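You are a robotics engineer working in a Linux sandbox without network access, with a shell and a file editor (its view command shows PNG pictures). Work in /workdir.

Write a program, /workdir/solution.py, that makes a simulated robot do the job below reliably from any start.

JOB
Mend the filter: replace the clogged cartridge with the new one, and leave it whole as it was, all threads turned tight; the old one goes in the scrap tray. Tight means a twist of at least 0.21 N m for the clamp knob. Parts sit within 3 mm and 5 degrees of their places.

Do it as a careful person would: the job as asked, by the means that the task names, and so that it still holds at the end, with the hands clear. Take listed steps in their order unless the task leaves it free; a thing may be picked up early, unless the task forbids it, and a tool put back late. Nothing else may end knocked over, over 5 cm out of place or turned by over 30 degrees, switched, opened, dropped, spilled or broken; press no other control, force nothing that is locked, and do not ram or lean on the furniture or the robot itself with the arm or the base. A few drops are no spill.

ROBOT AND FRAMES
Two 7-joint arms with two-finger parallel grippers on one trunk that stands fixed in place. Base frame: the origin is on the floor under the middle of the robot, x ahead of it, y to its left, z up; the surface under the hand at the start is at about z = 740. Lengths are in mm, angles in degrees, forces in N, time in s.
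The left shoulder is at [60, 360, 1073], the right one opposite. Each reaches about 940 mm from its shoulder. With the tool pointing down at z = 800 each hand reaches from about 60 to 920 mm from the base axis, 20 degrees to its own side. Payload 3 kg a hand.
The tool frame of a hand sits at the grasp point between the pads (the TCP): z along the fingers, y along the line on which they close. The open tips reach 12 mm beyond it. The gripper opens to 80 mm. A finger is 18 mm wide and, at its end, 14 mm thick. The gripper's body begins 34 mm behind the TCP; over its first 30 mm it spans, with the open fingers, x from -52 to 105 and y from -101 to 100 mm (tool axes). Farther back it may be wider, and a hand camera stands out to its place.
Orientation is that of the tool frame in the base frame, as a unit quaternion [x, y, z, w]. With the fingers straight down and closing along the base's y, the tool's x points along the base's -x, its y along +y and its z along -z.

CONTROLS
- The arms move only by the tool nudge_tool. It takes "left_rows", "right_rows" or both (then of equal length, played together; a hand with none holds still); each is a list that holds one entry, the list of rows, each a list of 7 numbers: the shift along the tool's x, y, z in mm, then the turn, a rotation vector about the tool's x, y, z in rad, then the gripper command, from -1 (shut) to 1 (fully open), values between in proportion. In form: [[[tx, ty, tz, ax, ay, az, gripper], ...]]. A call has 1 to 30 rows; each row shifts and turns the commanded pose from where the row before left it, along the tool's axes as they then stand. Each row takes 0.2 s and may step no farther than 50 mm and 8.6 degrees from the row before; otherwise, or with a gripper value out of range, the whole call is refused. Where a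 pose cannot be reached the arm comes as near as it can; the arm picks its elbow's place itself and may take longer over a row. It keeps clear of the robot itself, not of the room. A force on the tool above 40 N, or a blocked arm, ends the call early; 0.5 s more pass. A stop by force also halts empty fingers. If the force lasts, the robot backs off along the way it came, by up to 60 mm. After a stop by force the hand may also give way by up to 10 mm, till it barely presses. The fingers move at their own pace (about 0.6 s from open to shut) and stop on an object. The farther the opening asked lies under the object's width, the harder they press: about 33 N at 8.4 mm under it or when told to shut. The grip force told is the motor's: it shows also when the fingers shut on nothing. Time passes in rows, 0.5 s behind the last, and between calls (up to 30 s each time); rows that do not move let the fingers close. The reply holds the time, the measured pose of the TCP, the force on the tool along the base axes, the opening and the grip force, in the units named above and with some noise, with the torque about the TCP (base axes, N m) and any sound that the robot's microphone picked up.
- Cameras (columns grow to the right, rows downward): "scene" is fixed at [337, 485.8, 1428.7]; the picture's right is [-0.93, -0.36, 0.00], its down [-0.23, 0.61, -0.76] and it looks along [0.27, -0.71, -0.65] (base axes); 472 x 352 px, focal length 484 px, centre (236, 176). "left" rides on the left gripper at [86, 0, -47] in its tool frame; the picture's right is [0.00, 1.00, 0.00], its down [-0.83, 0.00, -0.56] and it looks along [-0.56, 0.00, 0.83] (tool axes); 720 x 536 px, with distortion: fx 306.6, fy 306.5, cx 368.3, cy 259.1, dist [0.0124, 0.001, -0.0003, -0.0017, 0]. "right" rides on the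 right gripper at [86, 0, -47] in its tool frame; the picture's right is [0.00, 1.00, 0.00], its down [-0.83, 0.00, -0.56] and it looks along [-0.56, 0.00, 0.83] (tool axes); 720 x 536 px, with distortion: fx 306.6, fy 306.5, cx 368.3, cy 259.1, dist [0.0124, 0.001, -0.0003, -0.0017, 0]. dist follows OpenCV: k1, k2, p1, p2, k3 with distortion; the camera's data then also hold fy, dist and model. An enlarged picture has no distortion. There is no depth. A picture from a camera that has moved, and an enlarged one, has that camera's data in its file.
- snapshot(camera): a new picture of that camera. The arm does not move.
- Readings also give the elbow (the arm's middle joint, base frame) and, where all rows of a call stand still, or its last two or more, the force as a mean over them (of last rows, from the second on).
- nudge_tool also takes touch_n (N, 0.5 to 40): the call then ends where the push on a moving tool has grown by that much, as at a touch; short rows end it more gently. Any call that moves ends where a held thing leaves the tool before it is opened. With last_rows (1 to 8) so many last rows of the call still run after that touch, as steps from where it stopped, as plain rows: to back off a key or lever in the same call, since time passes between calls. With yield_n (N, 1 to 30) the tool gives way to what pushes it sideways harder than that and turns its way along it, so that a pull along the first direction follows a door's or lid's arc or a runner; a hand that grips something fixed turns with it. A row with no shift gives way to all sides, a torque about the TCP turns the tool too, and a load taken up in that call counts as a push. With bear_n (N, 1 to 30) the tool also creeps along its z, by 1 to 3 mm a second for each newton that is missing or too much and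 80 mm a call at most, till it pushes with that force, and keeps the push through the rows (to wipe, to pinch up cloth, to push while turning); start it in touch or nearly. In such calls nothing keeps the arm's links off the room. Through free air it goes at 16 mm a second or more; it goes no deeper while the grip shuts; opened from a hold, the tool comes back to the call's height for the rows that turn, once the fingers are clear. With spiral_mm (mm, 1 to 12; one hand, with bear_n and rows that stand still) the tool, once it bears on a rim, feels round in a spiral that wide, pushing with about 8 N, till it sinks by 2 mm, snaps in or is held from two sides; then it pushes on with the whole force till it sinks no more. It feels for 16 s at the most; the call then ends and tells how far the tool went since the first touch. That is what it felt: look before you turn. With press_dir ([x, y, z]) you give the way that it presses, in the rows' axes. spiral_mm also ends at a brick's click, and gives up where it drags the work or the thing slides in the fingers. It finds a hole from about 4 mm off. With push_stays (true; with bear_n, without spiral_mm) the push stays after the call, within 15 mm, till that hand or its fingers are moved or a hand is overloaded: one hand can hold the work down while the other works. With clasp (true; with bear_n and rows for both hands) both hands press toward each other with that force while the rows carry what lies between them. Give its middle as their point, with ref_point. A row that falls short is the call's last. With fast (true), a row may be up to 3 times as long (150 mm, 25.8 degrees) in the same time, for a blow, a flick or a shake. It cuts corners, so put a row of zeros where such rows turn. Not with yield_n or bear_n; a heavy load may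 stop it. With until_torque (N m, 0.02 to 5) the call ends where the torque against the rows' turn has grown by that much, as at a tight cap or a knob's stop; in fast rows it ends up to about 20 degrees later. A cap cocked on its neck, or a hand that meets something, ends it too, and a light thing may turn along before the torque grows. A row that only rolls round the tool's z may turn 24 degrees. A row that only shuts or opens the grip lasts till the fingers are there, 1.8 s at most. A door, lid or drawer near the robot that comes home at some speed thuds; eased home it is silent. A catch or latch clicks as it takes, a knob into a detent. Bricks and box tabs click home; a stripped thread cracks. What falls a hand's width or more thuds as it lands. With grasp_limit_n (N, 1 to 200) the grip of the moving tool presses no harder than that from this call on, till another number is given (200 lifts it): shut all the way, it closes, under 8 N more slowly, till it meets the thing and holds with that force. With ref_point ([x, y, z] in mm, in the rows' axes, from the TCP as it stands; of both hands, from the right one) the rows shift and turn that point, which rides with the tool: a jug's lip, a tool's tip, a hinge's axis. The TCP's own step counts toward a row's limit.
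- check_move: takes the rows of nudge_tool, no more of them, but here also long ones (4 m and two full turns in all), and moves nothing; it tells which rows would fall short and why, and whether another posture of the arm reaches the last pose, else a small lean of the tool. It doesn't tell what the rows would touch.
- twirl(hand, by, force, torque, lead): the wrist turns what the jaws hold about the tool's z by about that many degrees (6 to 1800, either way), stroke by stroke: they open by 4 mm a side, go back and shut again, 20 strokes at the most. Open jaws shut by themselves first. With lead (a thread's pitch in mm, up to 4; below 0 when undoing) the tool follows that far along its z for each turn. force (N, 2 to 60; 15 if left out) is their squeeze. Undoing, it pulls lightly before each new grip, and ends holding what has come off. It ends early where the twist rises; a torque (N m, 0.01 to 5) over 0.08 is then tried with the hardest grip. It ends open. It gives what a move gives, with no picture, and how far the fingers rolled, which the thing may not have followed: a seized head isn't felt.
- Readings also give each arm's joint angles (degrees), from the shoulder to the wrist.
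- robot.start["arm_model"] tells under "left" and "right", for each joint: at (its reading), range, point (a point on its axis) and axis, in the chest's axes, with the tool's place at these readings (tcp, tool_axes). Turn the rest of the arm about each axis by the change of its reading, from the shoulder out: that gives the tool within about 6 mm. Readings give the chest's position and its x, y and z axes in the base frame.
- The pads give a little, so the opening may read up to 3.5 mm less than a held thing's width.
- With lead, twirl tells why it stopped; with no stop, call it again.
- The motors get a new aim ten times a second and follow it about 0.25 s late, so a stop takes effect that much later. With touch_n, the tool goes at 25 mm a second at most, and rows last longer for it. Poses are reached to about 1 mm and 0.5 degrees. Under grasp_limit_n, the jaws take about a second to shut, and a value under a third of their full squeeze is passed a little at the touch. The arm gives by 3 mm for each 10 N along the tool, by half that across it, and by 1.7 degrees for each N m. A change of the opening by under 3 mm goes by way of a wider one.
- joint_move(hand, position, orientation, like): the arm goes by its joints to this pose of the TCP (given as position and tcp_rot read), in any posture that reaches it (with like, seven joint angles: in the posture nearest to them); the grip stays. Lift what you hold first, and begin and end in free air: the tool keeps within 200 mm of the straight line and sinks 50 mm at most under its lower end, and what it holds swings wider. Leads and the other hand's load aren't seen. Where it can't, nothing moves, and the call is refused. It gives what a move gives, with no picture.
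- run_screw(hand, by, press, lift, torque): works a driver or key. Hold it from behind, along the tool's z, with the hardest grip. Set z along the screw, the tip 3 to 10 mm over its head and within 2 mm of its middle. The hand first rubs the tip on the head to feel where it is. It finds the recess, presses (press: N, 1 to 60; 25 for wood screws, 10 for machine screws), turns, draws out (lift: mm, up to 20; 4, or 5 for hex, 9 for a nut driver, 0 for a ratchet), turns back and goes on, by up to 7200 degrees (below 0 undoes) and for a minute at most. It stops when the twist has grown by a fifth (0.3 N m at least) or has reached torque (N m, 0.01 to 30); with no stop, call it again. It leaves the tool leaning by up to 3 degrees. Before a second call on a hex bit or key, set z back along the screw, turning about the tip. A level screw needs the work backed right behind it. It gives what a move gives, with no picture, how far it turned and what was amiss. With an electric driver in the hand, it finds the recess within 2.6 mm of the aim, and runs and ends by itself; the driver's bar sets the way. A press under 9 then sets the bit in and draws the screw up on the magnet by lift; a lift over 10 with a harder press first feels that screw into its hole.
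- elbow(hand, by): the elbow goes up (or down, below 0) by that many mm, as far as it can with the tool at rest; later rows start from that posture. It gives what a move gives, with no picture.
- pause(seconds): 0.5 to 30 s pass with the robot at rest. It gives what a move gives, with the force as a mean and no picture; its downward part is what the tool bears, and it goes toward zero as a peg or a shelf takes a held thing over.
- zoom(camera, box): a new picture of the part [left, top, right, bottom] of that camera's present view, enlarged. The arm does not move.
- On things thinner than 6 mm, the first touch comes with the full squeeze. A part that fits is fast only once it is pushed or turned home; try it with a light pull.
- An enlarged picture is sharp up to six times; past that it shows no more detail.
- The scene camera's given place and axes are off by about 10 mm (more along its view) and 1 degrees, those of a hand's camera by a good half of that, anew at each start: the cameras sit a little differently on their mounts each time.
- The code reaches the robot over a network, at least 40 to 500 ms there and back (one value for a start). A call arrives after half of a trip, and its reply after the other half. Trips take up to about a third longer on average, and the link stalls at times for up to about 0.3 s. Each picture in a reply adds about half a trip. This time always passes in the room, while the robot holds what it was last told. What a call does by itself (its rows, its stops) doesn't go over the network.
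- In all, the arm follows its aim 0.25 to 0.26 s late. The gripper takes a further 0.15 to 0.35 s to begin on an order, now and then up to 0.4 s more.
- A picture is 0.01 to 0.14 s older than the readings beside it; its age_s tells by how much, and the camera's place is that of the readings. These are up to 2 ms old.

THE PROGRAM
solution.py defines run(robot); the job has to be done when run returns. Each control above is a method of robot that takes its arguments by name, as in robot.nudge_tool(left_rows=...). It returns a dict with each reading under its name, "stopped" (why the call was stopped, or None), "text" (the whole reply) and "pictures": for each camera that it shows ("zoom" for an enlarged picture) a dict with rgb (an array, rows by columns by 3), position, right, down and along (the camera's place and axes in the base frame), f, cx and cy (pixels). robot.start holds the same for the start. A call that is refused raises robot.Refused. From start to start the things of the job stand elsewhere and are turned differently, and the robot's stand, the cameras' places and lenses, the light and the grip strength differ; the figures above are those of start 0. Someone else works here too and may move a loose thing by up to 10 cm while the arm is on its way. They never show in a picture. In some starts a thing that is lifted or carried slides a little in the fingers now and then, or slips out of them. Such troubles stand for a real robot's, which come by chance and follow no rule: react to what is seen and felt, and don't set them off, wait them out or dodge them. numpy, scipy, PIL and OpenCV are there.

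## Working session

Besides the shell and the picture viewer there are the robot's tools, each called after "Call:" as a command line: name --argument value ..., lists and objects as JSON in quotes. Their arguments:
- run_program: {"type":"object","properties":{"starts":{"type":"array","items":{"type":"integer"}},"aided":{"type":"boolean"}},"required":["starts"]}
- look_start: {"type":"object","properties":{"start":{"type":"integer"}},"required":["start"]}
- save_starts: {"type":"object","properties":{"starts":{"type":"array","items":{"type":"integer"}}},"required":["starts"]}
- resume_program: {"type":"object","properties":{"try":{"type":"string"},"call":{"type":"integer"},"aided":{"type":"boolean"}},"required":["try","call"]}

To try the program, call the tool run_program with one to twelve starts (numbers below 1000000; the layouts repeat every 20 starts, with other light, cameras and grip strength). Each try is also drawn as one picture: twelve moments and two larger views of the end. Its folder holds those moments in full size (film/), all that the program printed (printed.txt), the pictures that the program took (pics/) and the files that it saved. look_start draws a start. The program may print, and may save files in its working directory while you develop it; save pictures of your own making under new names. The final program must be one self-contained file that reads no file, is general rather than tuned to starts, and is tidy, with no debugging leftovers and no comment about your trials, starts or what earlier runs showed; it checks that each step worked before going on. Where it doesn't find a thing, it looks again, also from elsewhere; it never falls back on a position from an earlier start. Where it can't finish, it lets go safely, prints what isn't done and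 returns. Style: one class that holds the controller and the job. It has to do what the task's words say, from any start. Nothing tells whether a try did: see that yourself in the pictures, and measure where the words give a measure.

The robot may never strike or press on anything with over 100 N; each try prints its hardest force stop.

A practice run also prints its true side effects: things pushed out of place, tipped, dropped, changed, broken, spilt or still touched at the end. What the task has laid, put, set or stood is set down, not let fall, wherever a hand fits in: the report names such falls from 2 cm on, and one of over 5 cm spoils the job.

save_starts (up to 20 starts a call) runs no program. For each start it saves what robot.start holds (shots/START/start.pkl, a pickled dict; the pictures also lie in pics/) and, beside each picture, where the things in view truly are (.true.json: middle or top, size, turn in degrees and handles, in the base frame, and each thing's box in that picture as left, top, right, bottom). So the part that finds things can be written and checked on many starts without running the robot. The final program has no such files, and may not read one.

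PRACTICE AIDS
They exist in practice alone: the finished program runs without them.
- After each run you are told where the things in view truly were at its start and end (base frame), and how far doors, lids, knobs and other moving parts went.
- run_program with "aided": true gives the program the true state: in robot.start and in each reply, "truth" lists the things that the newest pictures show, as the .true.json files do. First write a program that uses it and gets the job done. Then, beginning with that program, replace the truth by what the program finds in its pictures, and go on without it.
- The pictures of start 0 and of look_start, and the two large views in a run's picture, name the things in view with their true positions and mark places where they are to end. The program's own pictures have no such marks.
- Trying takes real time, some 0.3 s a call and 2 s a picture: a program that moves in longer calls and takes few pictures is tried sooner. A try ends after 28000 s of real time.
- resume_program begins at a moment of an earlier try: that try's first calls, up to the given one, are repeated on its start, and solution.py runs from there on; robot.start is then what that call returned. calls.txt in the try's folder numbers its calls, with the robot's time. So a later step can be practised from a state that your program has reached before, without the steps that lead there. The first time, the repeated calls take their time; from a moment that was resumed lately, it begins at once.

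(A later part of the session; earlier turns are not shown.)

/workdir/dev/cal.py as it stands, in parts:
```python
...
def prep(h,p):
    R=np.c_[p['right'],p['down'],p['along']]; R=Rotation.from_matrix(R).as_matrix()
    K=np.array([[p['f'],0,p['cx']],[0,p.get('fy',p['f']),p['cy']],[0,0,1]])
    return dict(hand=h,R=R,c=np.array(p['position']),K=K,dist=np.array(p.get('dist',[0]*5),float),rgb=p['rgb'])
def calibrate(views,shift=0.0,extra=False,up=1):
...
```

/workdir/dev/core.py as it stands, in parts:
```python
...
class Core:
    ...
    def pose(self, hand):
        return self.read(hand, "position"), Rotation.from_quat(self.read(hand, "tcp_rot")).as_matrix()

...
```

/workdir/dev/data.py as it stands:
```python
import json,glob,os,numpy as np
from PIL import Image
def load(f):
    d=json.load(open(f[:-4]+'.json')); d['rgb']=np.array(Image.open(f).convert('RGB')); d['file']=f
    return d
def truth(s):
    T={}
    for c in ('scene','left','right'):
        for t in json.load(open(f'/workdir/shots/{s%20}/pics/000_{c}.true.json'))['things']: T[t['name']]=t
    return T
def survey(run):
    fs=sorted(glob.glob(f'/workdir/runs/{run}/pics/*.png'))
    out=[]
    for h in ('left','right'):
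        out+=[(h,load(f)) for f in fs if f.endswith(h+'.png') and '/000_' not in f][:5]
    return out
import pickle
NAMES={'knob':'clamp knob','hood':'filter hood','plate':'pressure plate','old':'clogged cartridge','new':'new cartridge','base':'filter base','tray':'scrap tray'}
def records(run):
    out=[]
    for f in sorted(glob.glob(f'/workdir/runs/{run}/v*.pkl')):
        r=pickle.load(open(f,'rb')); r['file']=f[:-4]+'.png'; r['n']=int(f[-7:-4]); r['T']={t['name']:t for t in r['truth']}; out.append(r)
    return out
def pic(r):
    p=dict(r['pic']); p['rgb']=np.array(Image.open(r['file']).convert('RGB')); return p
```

View /workdir/dev/m.png

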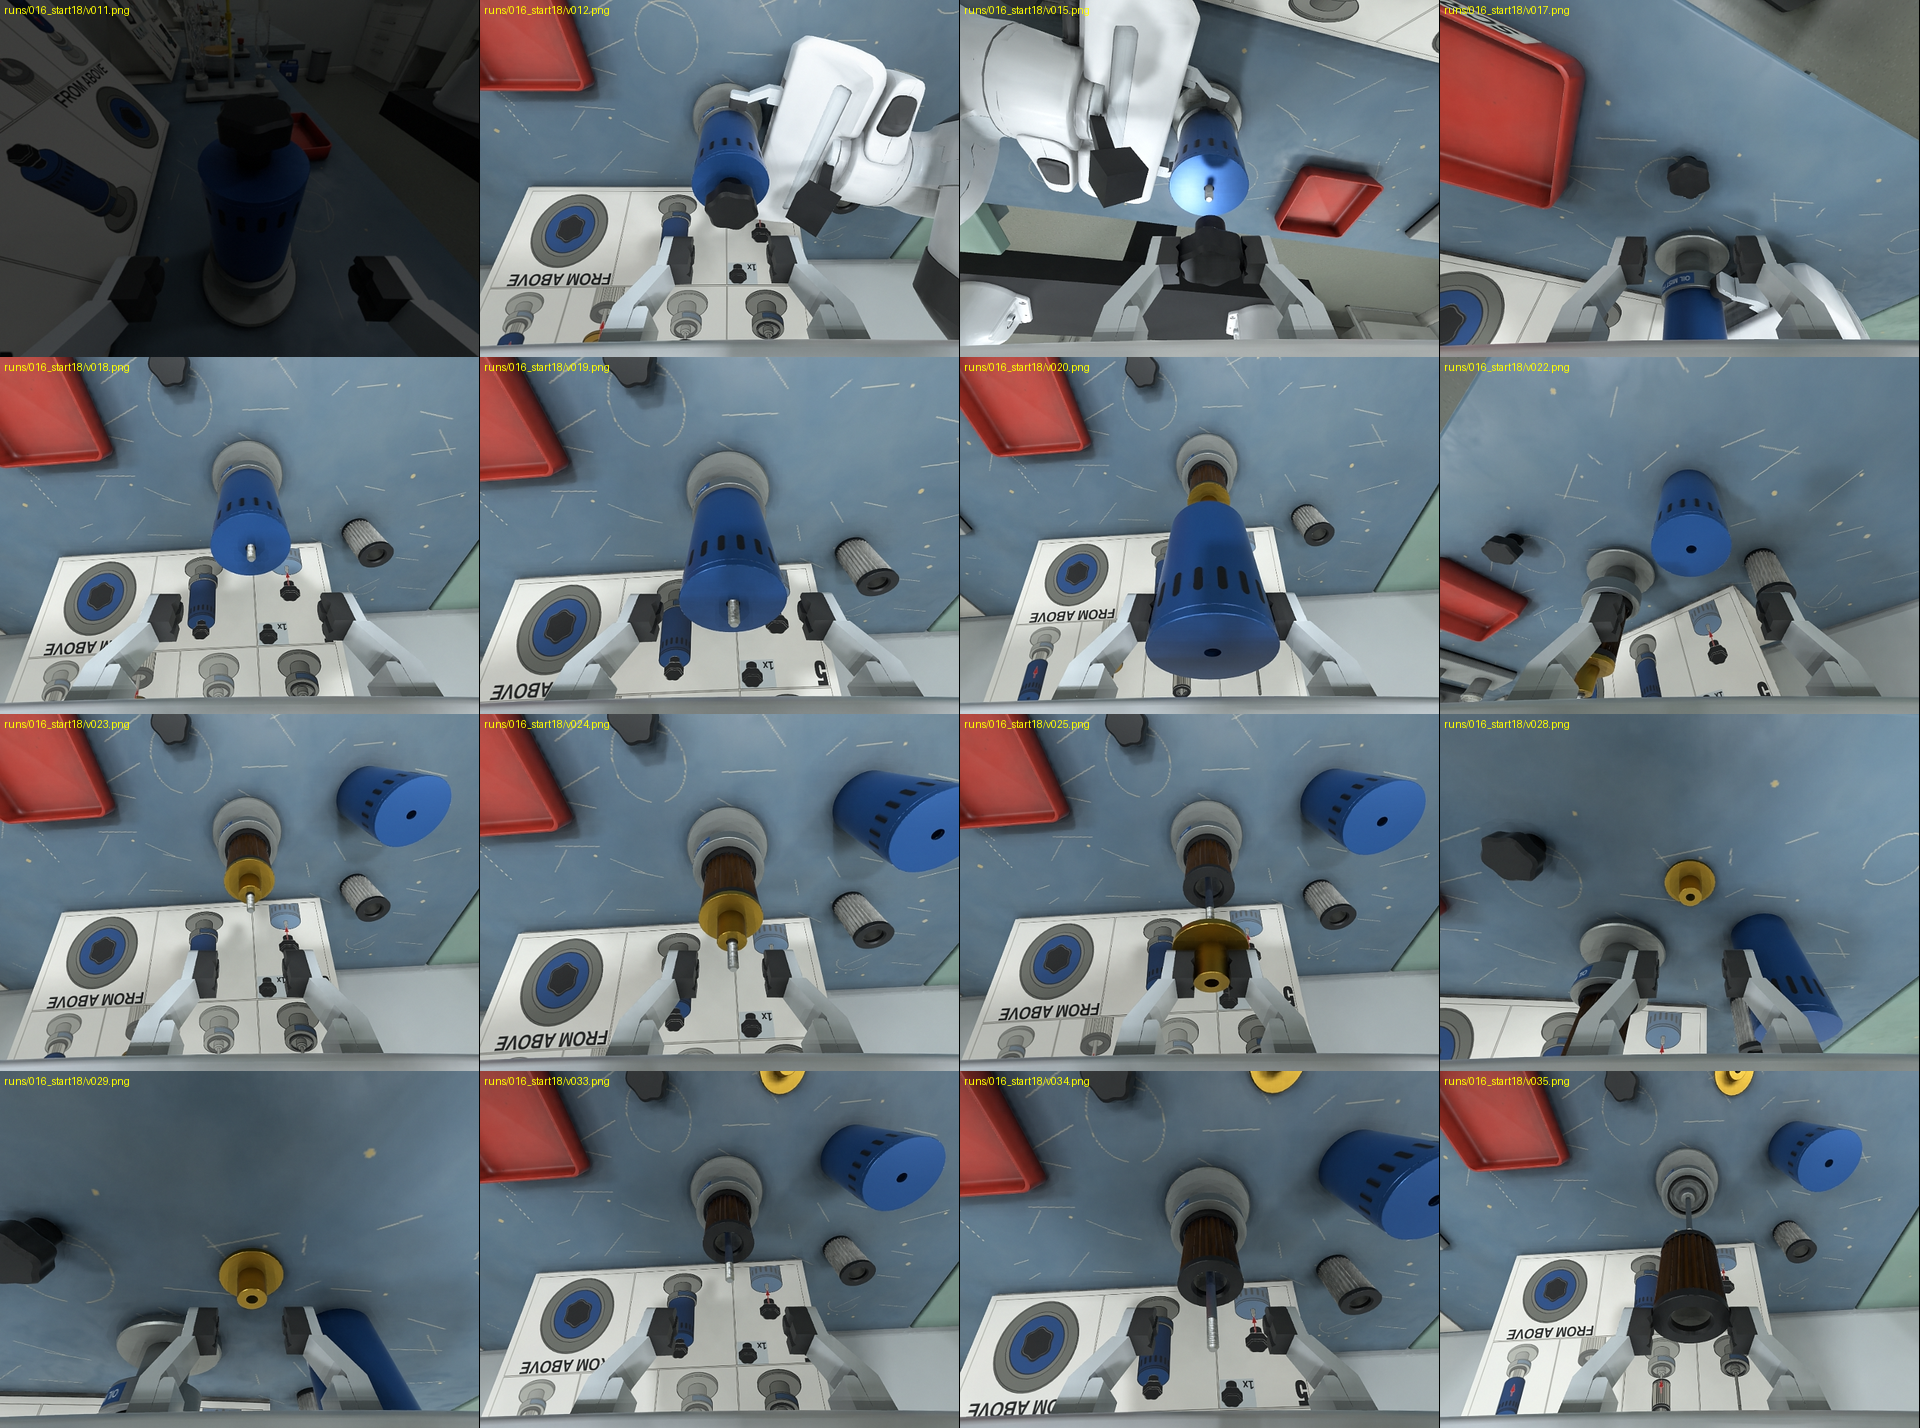

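View /workdir/dev/m2.png

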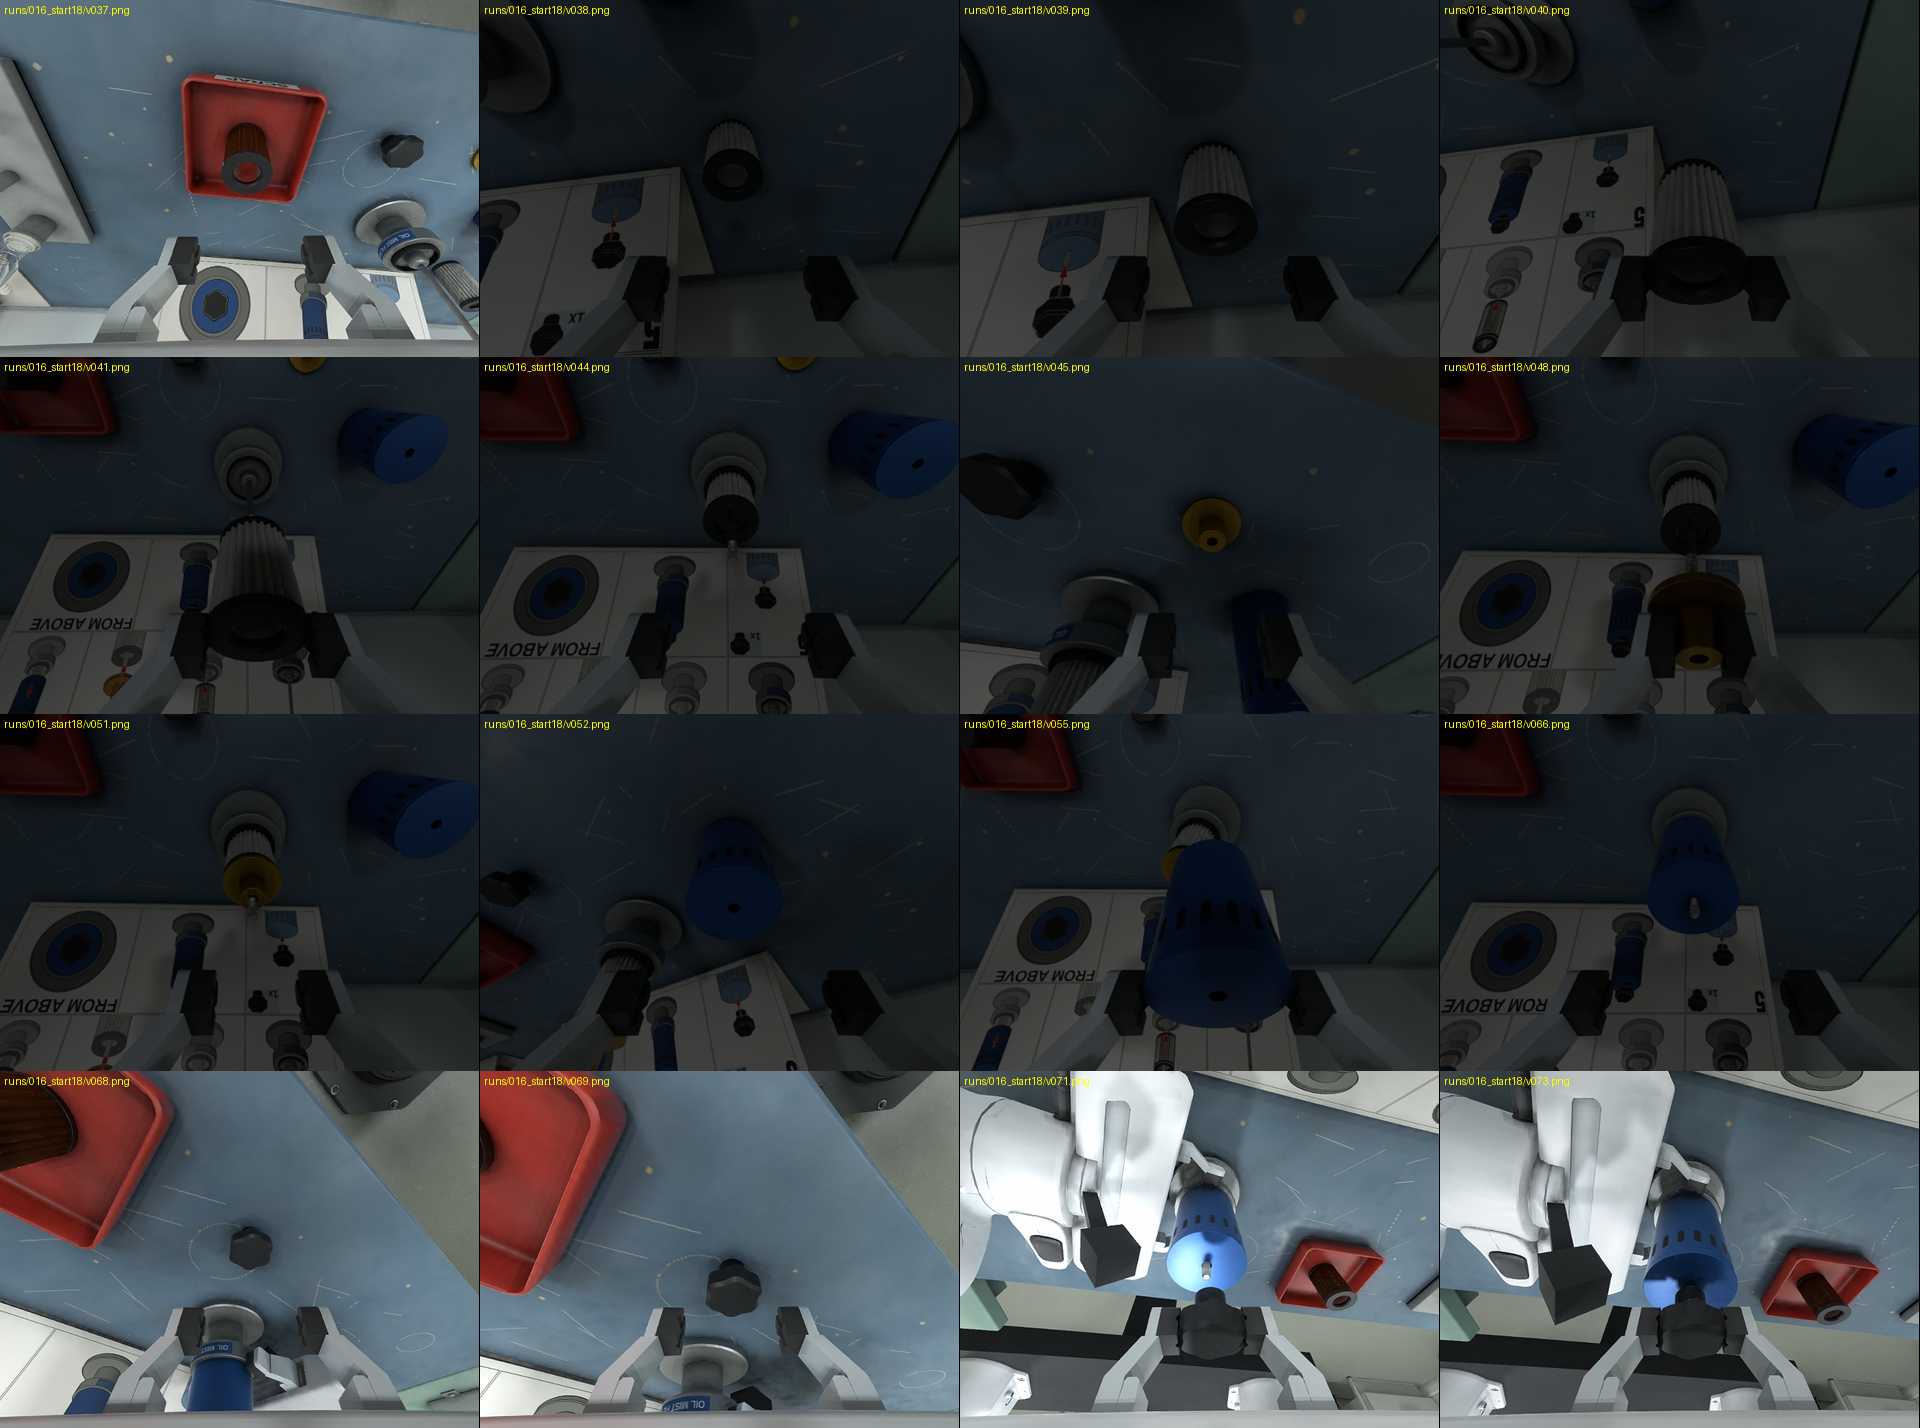

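```bash
cd /workdir; python3 - <<'E'
import cv2,numpy as np
R='runs/016_start18/'
def crop(n,x,y,w=200,h=260,g=1):
    im=cv2.imread(f'{R}v{n:03d}.png')[y:y+h,x:x+w]
    return cv2.resize(np.clip(im*float(g),0,255).astype(np.uint8),(400,520),interpolation=cv2.INTER_CUBIC)[::-1,::-1]
a=[crop(24,290,130),crop(25,280,200),crop(35,280,100),crop(69,330,250,100,130)]
b=[crop(15,280,200),crop(34,280,130),crop(19,280,150),crop(11,260,130,260,338,3)]
cv2.imwrite('dev/m.png',np.vstack([np.hstack(a),np.hstack(b)]))
E
```

```text
(no output)
```

View /workdir/dev/m.png

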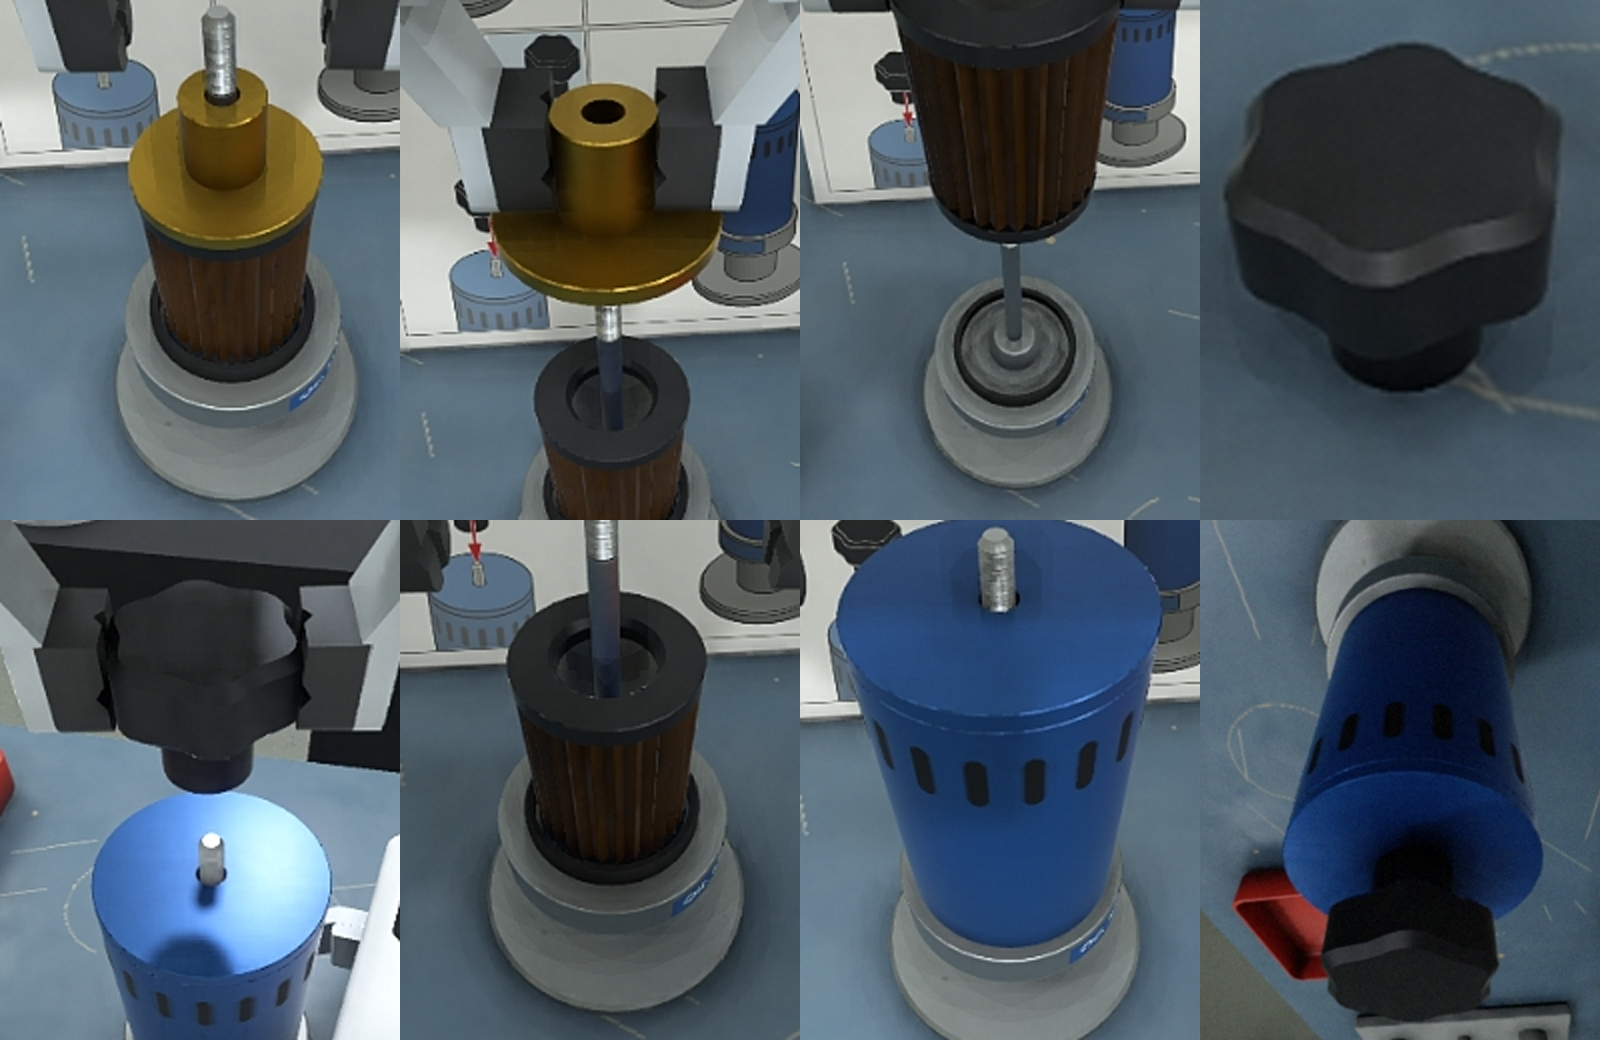

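```bash
cd /workdir/dev; cat > vis.py <<'E'
import cv2,itertools
import numpy as np
from scipy import ndimage
from scipy.optimize import least_squares
from scipy.spatial.transform import Rotation
np.set_printoptions(precision=2,suppress=True,linewidth=170)
TABLE=740.
SHAPES={
 'base':dict(solids=[(45,0,7),(19,7,39),(33,39,55),(25,55,61),(3,61,154.5)],rings=[]),
 'knob':dict(solids=[(9,0,14),(15.8,14,27)],rings=[]),
 'hood':dict(solids=[(29,0,88)],rings=[(3.6,88)]),
 'plate':dict(solids=[(21.5,0,4),(9,4,22)],rings=[(3.6,22)]),
 'old':dict(solids=[(21,0,5),(20,5,55),(21,55,60)],rings=[(12,60)]),
 'new':dict(solids=[(21,0,5),(20,5,55),(21,55,60)],rings=[(12,60)])}
SEAT=dict(base=0,old=55,new=55,plate=115,hood=55,knob=143)
UP=np.array([0,0,1.])
def unit(v): return v/np.linalg.norm(v,axis=-1,keepdims=True)
def project(v,P):
    q=(P-v['eye'])@v['axes']
    return q[...,:2]/np.maximum(q[...,2:],1.0)*v['lens'].diagonal()[:2]+v['lens'][:2,2]
def sample(img,uv):
    m=uv.reshape(-1,2).astype(np.float32); n=len(m)
    m=np.pad(m,((0,-n%1000),(0,0))).reshape(-1,1000,2)
    o=cv2.remap(img,m,None,cv2.INTER_LINEAR,borderValue=(np.nan,)*4)
    return o.reshape(-1,*img.shape[2:])[:n].reshape(*uv.shape[:-1],*img.shape[2:])
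def make(p,hand,pose,width,x,shift=0.25):
    R=Rotation.from_matrix(np.c_[p['right'],p['down'],p['along']]).as_matrix()
    K=np.array([[p['f'],0,p['cx']-shift],[0,p.get('fy',p['f']),p['cy']-shift],[0,0,1]])
    v=dict(hand=hand,eye=np.array(p['position'])+R@x[:3],axes=R@Rotation.from_rotvec(x[3:],degrees=True).as_matrix(),lens=K,tool=pose,width=width)
    rgb=cv2.GaussianBlur(np.float32(p['rgb']),(0,0),0.7)
    maps=cv2.initUndistortRectifyMap(K,np.array(p.get('dist',[0]*5),float),None,K,rgb.shape[1::-1],cv2.CV_32FC1)
    rgb=cv2.remap(rgb,*maps,cv2.INTER_LINEAR,borderValue=(np.nan,)*3); v['raw']=rgb.copy()
    mask=np.zeros(rgb.shape[:2],np.uint8)
    for side in(-1,1):
        for piece in (((13,-1,15),(-11,-1,23)),((-11,5,23),(-34,18,46))):
            P=np.array([(x,side*(width/2+o),z) for z,*os in piece for o in os for x in(-10.5,10.5)])
            cv2.fillConvexPoly(mask,cv2.convexHull(project(v,pose[0]+P@pose[1].T).astype(np.int32)),1)
    P=np.array([(x,y,-33) for x in(22,-22) for y in(-101,101)])
    cv2.fillConvexPoly(mask,cv2.convexHull(project(v,pose[0]+P@pose[1].T).astype(np.int32)),1)
    rgb[mask>0]=np.nan; v['rgb']=rgb
    return v
def hidden(P,eye,things):
    out=np.zeros(len(P),bool)
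    for name,(foot,axis) in things.items():
        start,ray=P-foot,eye-P
        h,dh=start@axis,ray@axis+1e-9
        start,ray=start-h[:,None]*axis,ray-dh[:,None]*axis
        nearest=-(start*ray).sum(1)/((ray*ray).sum(1)+1e-9)
        for r,low,high in SHAPES[name]['solids']:
            a,b=np.sort(np.clip([(low+0.3-h)/dh,(high-0.3-h)/dh],0,1),axis=0)
            out|=(b>a)&(np.linalg.norm(start+np.clip(nearest,a,b)[:,None]*ray,axis=1)<r-0.3)
    return out
def contour(name,foot,axis,eye,gap=2.5,ids=False):
    to=eye-foot; to=to-(to@axis)*axis+1e-6; d=np.linalg.norm(to); u=to/d; w=np.cross(axis,u)
    S=SHAPES[name]; P=[];T=[];I=[]
    for r,z in [(r,z) for r,*zs in S['solids'] for z in zs]+S['rings']:
        a=np.linspace(0,2*np.pi,max(12,int(2*np.pi*r/gap)),endpoint=False)[:,None]
        P.append(foot+z*axis+r*(np.cos(a)*u+np.sin(a)*w)); T.append(np.cos(a)*w-np.sin(a)*u); I+=[(name,r,z)]*len(a)
    for r,low,high in S['solids']:
        if d>r:
            z=np.arange(low+gap/2,high,gap)[:,None]
            for s in(-1,1):
                P.append(foot+z*axis+r*(r/d*u+s*np.sqrt(1-(r/d)**2)*w)); T.append(axis+0*z); I+=[(name,r,'side')]*len(z)
    return (np.vstack(P),np.vstack(T),I) if ids else (np.vstack(P),np.vstack(T))
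def profiles(v,names,things,moves,pivot,reach):
    P,T=map(np.vstack,zip(*[contour(n,*things[n],v['eye']) for n in names]))
    uv=project(v,P); ok=~hidden(P,v['eye'],things)&np.isfinite(sample(v['rgb'],uv)[:,0])&((P-v['eye'])@v['axes'][:,2]>20)
    P,T,uv=P[ok],T[ok],uv[ok]
    if not len(P): return np.zeros((0,len(moves))),np.zeros((0,2*reach+1))
    t=unit(project(v,P+0.1*T)-uv+1e-9); n=t[:,::-1]*[1,-1]
    J=np.stack([((project(v,P+0.01*(m[:3]+np.cross(np.radians(m[3:]),P-pivot)))-uv)*n).sum(1)*100 for m in moves],1)
    s=np.arange(-reach-1,reach+2)[:,None]
    line=np.mean([sample(v['rgb'],(uv+k*t)[:,None]+s*n[:,None]) for k in(-2,-1,0,1,2)],0)
    g=np.linalg.norm(line[:,2:]-line[:,:-2],axis=2)/(np.nanmean(np.dstack([line,]),axis=(1,2))[:,None]+10)
    return J,np.nan_to_num(g)
def shifted(things,names,moves,delta,pivot):
    m=delta@moves; R=Rotation.from_rotvec(m[3:],degrees=True).as_matrix()
    return {**things,**{n:(pivot+R@(things[n][0]-pivot)+m[:3],R@things[n][1]) for n in names}}
def fit(views,names,things,moves,span=1.0,weak=0.12):
    """moves: k x 6, each the farthest expected shift."""
    moves=np.array(moves,float); k=len(moves); total=np.zeros(k); start=things
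    pivot=things[names[0]][0]+things[names[0]][1]*SHAPES[names[0]]['solids'][-1][2]/2
    count={1:41,2:31,3:15}.get(k,7)
    grid=np.array(list(itertools.product(np.linspace(-1,1,count),repeat=k)))
    def measure(reach):
        J,g=map(np.vstack,zip(*[profiles(v,names,things,moves,pivot+total@moves[:,:3],reach) for v in views]))
        return J,g,g/(g+weak)*(g==ndimage.maximum_filter1d(g,3,axis=1))
    J,g,peaks=measure(3)
    if len(J)<20: return things,0,0
    for span in(1.0,0.3):
        size=span*np.percentile(np.linalg.norm(J,axis=1),80); reach=int(min(1.3*size+4,90))
        J,g,peaks=measure(reach)
        if len(J)<20: return things,0,0
        wide=max(1.5,size/count*2.0); o=np.arange(-int(wide),int(wide)+1)
        field=np.maximum(ndimage.grey_dilation(peaks,structure=-(o[None]/wide)**2*0.7),0); field-=field.mean(1,keepdims=True); field[:,[0,-1]]=0
        pick=np.linspace(0,len(J)-1,min(len(J),900)).astype(int)
        index=np.clip(np.rint(span*grid@J[pick].T)+reach,0,2*reach).astype(int)
        score=field[pick,index].mean(1)-0.02*((total+span*grid)**2).sum(1)
        total=total+span*grid[score.argmax()]; things=shifted(start,names,moves,total,pivot)
    for scale in(1.5,0.8,0.6):
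        J,g,peaks=measure(4)
        if len(J)<20: return things,0,0
        s=np.arange(-3,4); best=(peaks[:,1:-1]/(1+(s/2)**2)).argmax(1)+1; row=np.arange(len(g))
        a,b,c=(g[row,best+i] for i in(-1,0,1))
        off=best-4+np.clip((a-c)/(2*np.minimum(a-2*b+c,-1e-6)),-0.5,0.5); w0=peaks[row,best]**2
        d=np.zeros(k)
        for i in range(5):
            w=w0/(1+((off-J@d)/scale)**2)
            d=np.linalg.solve(J.T@(J*w[:,None])+np.eye(k)*8,J.T@(w*off)-8*total)
        total=total+d; things=shifted(start,names,moves,total,pivot)
    good=(abs(off-J@d)<1.2)&(peaks[row,best]>0.4)
    return things,good.mean(),len(good)
def draw(v,things,names=None,box=None,gain=None):
    im=np.nan_to_num(v['raw']); im=im*(gain or 110/np.median(im)); im=np.clip(im,0,255).astype(np.uint8)[...,::-1]; im=im.copy(); im[np.isnan(v['rgb'][...,0]),2]//=2
    S=3; im=cv2.resize(im,None,fx=S,fy=S,interpolation=cv2.INTER_CUBIC); U=[]
    for n in names or things:
        P,T=contour(n,*things[n],v['eye']); P=P[~hidden(P,v['eye'],things)]; uv=(project(v,P)+0.5)*S-0.5; U.append(uv)
        for q in uv: cv2.circle(im,tuple(np.rint(q).astype(int).tolist()),1,(0,255,0),-1)
    U=np.vstack(U); c=(U.min(0)+U.max(0))/2; s=(U.max(0)-U.min(0)).max()*1.15+10
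    return cv2.getRectSubPix(im,(int(s),int(s)),tuple(map(float,np.clip(c,0,np.array(im.shape[1::-1])-1))))
def sheet(ims,cols=4,size=420,out='m.png'):
    ims=[cv2.resize(i,(size,size),interpolation=cv2.INTER_AREA) for i in ims]; ims+=[ims[0]*0]*(-len(ims)%cols)
    cv2.imwrite(out,np.vstack([np.hstack(ims[i:i+cols]) for i in range(0,len(ims),cols)]))
E
cat > t2.py <<'E'
import pickle,sys,os
from cal import prep,calibrate
from data import *
RUNS=['014_start1','015_start12','015_start13','016_start14','016_start17','016_start18','016_start8','016_start16','016_start19']
C={}
for run in RUNS:
    R=[r for r in records(run) if r['tag']=='survey']
    x,sd,n,e,z,nz,P=calibrate([prep(r['hand'],pic(r)) for r in R],0.25); C[run]=x; print(run,len(R),x.ravel(),n,round(e,3),round(z,2),np.mean([pic(r)['rgb'].mean() for r in R[:5]]).round(),np.mean([pic(r)['rgb'].mean() for r in R[5:]]).round())
pickle.dump(C,open('cal16.pkl','wb'))
E
python3 t2.py
cat > t3.py <<'E'
from vis import *
from data import *
C=pickle.load(open('cal16.pkl','rb'))
def view(run,r): return make(pic(r),r['hand'],r['pos'],r['width'],C[run][int(r['hand']=='right')])
def true(r,old={}):
    T=dict(old)
    for n in SHAPES:
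        t=r['T'].get(NAMES[n])
        if t: T[n]=(np.array([*t['centre'][:2],t['foot_top_z'][0]]),UP)
    return T
XY=lambda s:[[s,0,0,0,0,0],[0,s,0,0,0,0]]
if __name__=='__main__':
    run='016_start18'; R=records(run); ims=[]
    for k,names in((6,['base','hood','knob']),(7,['new']),(19,['base','hood']),(24,['base','old','plate']),(34,['base','old']),(29,['plate']),(69,['knob']),(39,['new']),(53,['hood']),(20,['hood']),(47,['plate']),(70,['knob'])):
        r=R[k-1]; v=view(run,r); T=true(r)
        if 'base' in names: T={n:T[n] for n in T if n in names or n not in r['stack']}
        M=XY(10) if not r['held'] else XY(3)+[[0,0,10,0,0,0]]
        F,q,n=fit([v],names,T,M); print(k,names,F[names[0]][0]-T[names[0]][0],round(q,2),n); ims.append(draw(v,F,names))
    sheet(ims)
E
time python3 t3.py
```

```text
014_start1 10 [ 1.13 -7.12 -9.09  0.24 -0.86  0.09 -3.86  0.55  7.98 -0.43  0.47  0.11] 1277 0.165 740.28 95.0 103.0
015_start12 10 [ -2.96  -5.22  -2.04   0.24   0.13   0.41  -0.11   1.95 -11.74   0.03   0.44   0.34] 1915 0.162 740.6 125.0 140.0
015_start13 10 [  9.08  -1.6   -3.38  -0.38  -0.3   -0.24  -5.84  -5.56 -12.93  -0.42  -0.03  -0.54] 1874 0.165 740.81 121.0 102.0
016_start14 10 [-1.3   6.13 -0.8  -0.51  0.36  0.39  0.69 -1.66 -7.43 -0.28 -0.02 -0.91] 1972 0.165 739.33 127.0 115.0
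016_start17 10 [ 0.32 -3.78 26.53 -0.43  0.05  0.46  3.2   6.39 -9.31  0.17 -0.22  0.29] 989 0.174 739.35 109.0 172.0
016_start18 10 [ -4.59  -1.82  12.04  -0.11   0.04   0.04  -2.98  -1.76 -17.29  -0.48   0.22   0.35] 1161 0.159 739.43 35.0 133.0
016_start8 10 [-1.41  5.37  7.06 -0.47 -0.23 -0.73 -5.23  2.08 -2.09  0.18  0.38  0.13] 1439 0.15 739.31 131.0 125.0
016_start16 10 [-7.83 -2.19 10.65 -0.1  -0.05  0.29 -0.08 -2.26 -0.14 -0.12 -0.65 -0.12] 2188 0.157 740.77 105.0 100.0
016_start19 10 [-0.32 -6.72 13.96  0.33  0.17 -0.51 -1.8   1.46  2.07 -0.14 -0.04 -0.18] 1645 0.165 740.22 108.0 104.0
6 ['base', 'hood', 'knob'] [-0.91  0.58  0.  ] 0.83 502
7 ['new'] [0.42 0.3  0.  ] 0.82 236
19 ['base', 'hood'] [-0.36  0.28  0.  ] 0.82 418
24 ['base', 'old', 'plate'] [-0.18  0.74  0.  ] 0.82 523
34 ['base', 'old'] [-0.02 -0.17  0.  ] 0.8 485
29 ['plate'] [0.3 1.  0. ] 0.88 137
69 ['knob'] [-0.21 -0.02  0.  ] 0.52 79
39 ['new'] [0.18 0.95 0.  ] 0.56 226
53 ['hood'] [0.11 1.08 0.  ] 0.62 185
20 ['hood'] [-0.45  0.72 -0.41] 0.98 143
47 ['plate'] [ 0.07  0.84 -0.62] 0.85 80
70 ['knob'] [ 0.2   0.14 -0.35] 0.55 55/workdir/dev/vis.py:74: RuntimeWarning: Mean of empty slice
  g=np.linalg.norm(line[:,2:]-line[:,:-2],axis=2)/(np.nanmean(np.dstack([line,]),axis=(1,2))[:,None]+10)

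real	0m1.258s
user	0m1.928s
sys	0m0.101s
```

View /workdir/dev/m.png

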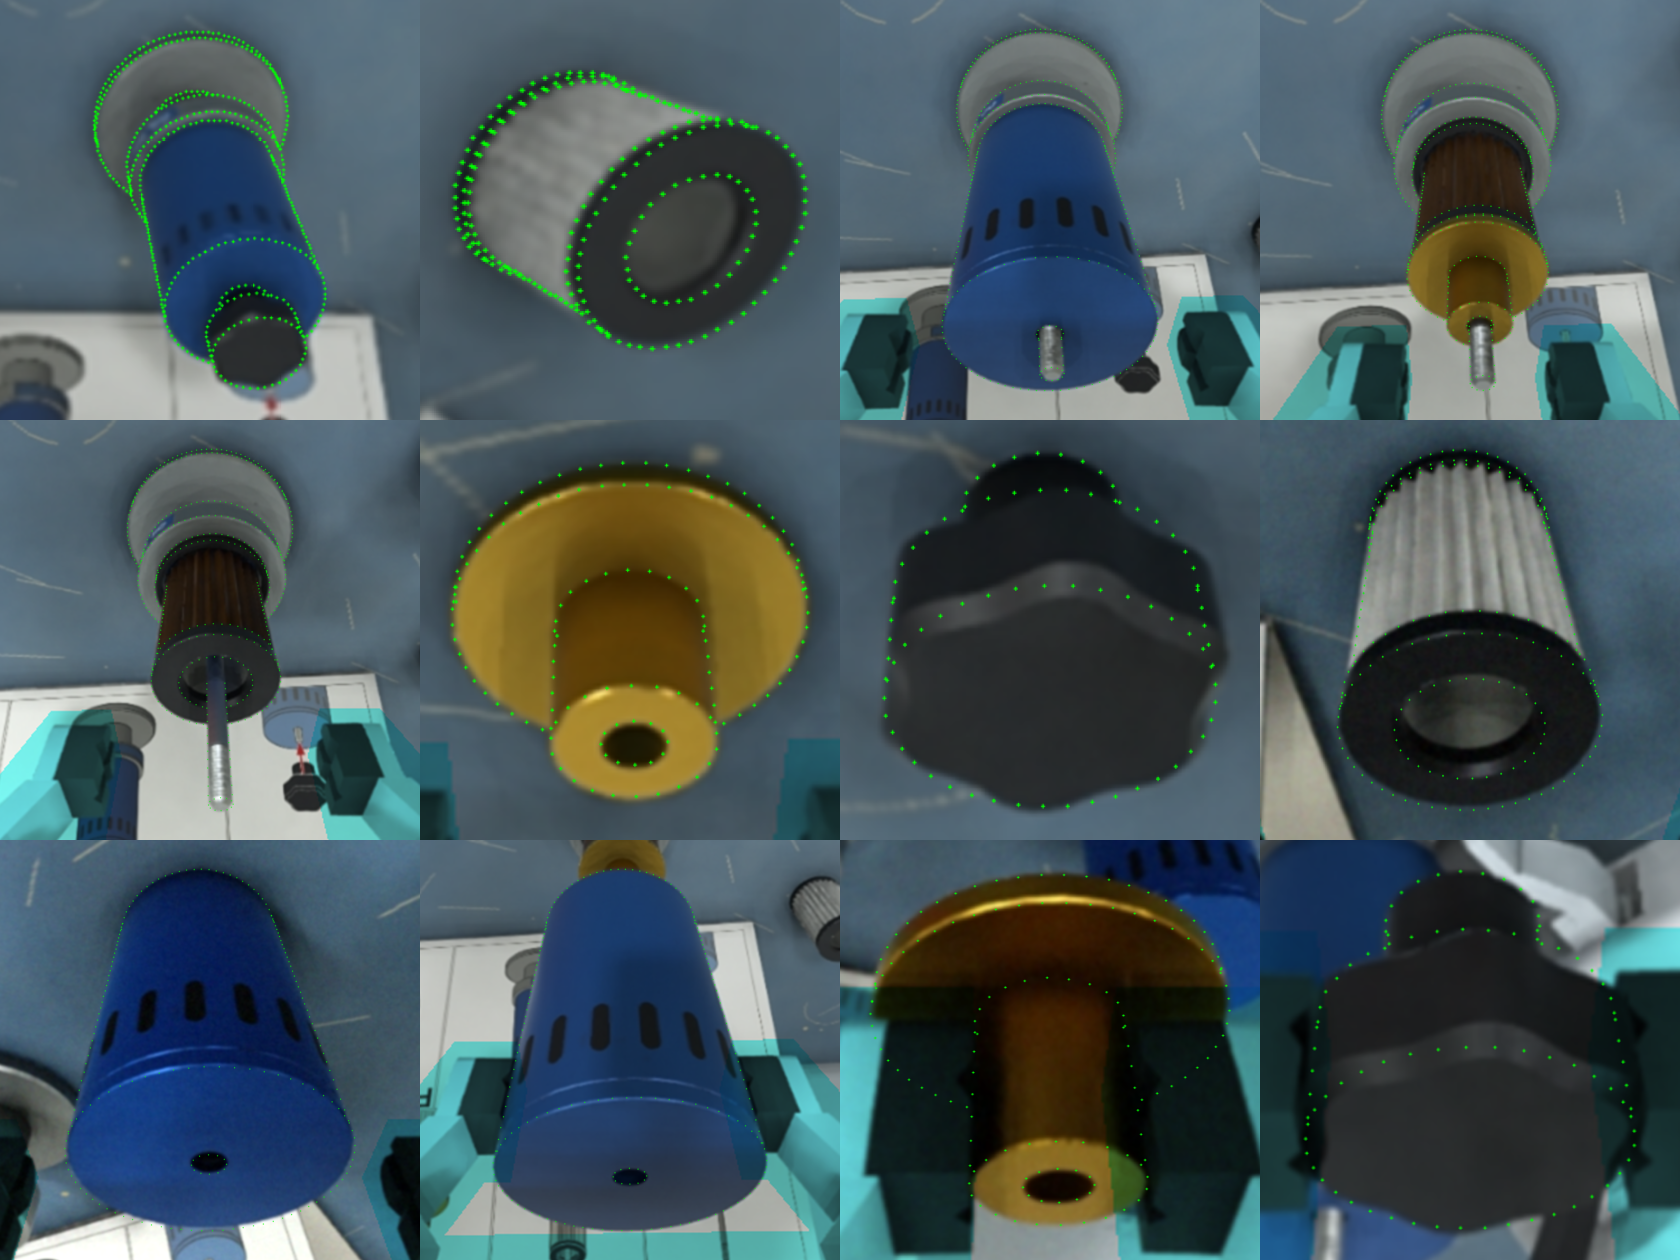

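```bash
cd /workdir/dev; cat > t4.py <<'E'
from t3 import *
import warnings; warnings.simplefilter('ignore')
from collections import defaultdict
for run in list(C)[:6]:
    R=records(run); E=defaultdict(list); T={}
    for r in R:
        T=true(r,T); tag=r['tag'].split()
        if tag[0] not in('find','near','held','aim','mounted','left') or len(tag)<2 or 'fy' not in r['pic']: continue
        n=tag[1]
        if NAMES[n] not in r['T'] or r['T'][NAMES[n]]['tilt']>3: continue
        v=view(run,r); Rt=r['pos'][1]
        if r['held']==n:
            F,q,c=fit([v],[n],T,[[*(Rt[:,i]*s),0,0,0] for i,s in enumerate((3,3,10))])
            E[r['hand'],'held'].append(f"{n[0]}{(Rt.T@(F[n][0]-r['pos'][0])).round(1)}{q:.1f}")
        else:
            names=['base']+[m for m in r['stack'] if m in T] if n in r['stack'] else [n]
            if n in r['stack']:
                for m in r['stack']: T[m]=(T['base'][0]+UP*SEAT[m],UP)
                names=['base']+r['stack']
            F,q,c=fit([v],names,T,XY(10)); E[r['hand'],'stand'].append(np.r_[(Rt.T@(F[n][0]-T[n][0]))[:2],q])
    for (h,k),e in E.items():
        if k=='held': print(run,h,' '.join(e).replace('  ',' '))
        else: e=np.array(e); print(run,h,len(e),'mean',e.mean(0),'sd',e.std(0),'minq',e[:,2].min().round(2))
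E
time python3 t4.py
```

```text
014_start1 left 3 mean [0.13 1.06 0.72] sd [0.29 0.46 0.13] minq 0.53
015_start12 right 15 mean [-0.89  0.5   0.78] sd [0.3  0.24 0.11] minq 0.58
015_start12 right h[-1.2 0.4 72.6]1.0 p[-1.1 0.7 19.1]0.8 o[-1.3 0. 66.6]0.7 n[-1.4 -0.4 66.5]0.7 n[-2.4 -0.5 66.8]0.8 p[ 13.1 -83.5 194. ]0.9 p[-112.8 -324.1 192.4]1.0
015_start13 right 15 mean [ 0.41 -0.14  0.8 ] sd [0.37 0.24 0.1 ] minq 0.63
015_start13 right h[-0.6 -0.1 73.1]0.9 p[-0.5 0.1 19.8]0.9 o[-0.8 -0.6 68.4]0.7 n[ 0.1 -0.3 66.9]0.6 n[-0.5 0.8 67.7]0.7 p[-0.4 -0.2 19.2]0.9
016_start14 left 22 mean [0.28 0.46 0.54] sd [0.53 0.39 0.28] minq 0.0
016_start14 left h[-0.9 0.9 74.4]1.0 p[-1.2 1. 19.7]0.8 o[-0.9 1.2 68.2]0.6 n[-0.2 1. 68.5]0.6 n[-0.9 0.7 68.7]0.7 p[-0.4 0.7 20.7]0.8 p[-0.3 0.6 24.8]0.8 h[-0.6 0.7 72.8]0.9 h[-0.3 0.3 72.8]0.9
016_start17 left 22 mean [0.55 0.83 0.78] sd [0.39 0.37 0.1 ] minq 0.48
016_start17 left h[ 1.1 1.4 74.3]1.0 p[-0.2 0.9 19.5]0.9 o[ 1.2 1. 67.8]0.6 n[ 0.4 0.7 67.5]0.7 n[-0.1 0.7 67.4]0.6 n[ 1.2 1.2 67.2]0.5 n[ 0.7 1.8 67.3]0.6 p[ 0.6 1.2 19. ]0.9 p[ 0.8 1. 18.8]0.9 h[ 1.3 0.8 72.5]0.9 h[ 1.  0.9 72.9]1.0
016_start18 right 14 mean [0.27 0.33 0.77] sd [0.3  0.36 0.13] minq 0.52
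016_start18 right h[ 0.7 0.1 73.1]1.0 p[ 0.4 0.1 19.1]0.9 p[-1.  0.4 20.2]0.8 o[ 0.2 0.5 67.3]0.7 k[-0.1 0.3 23. ]0.5 k[-0.  0.3 23.2]0.6
016_start18 left 11 mean [-0.17  0.97  0.73] sd [0.41 0.13 0.13] minq 0.56
016_start18 left n[-1.7 1.3 66.4]0.6 n[-1.6 1.1 66.5]0.6 p[-0.9 0.8 20.1]0.8 p[-0.3 1.1 19.9]0.8 h[ 1.  1.1 92.9]0.9 h[ 0.5 0.8 92.9]0.9 h[-0.2 0.9 73.6]0.9 h[ 0.3 1.2 73.6]0.9
real	0m8.654s
user	0m15.556s
sys	0m0.306s
```

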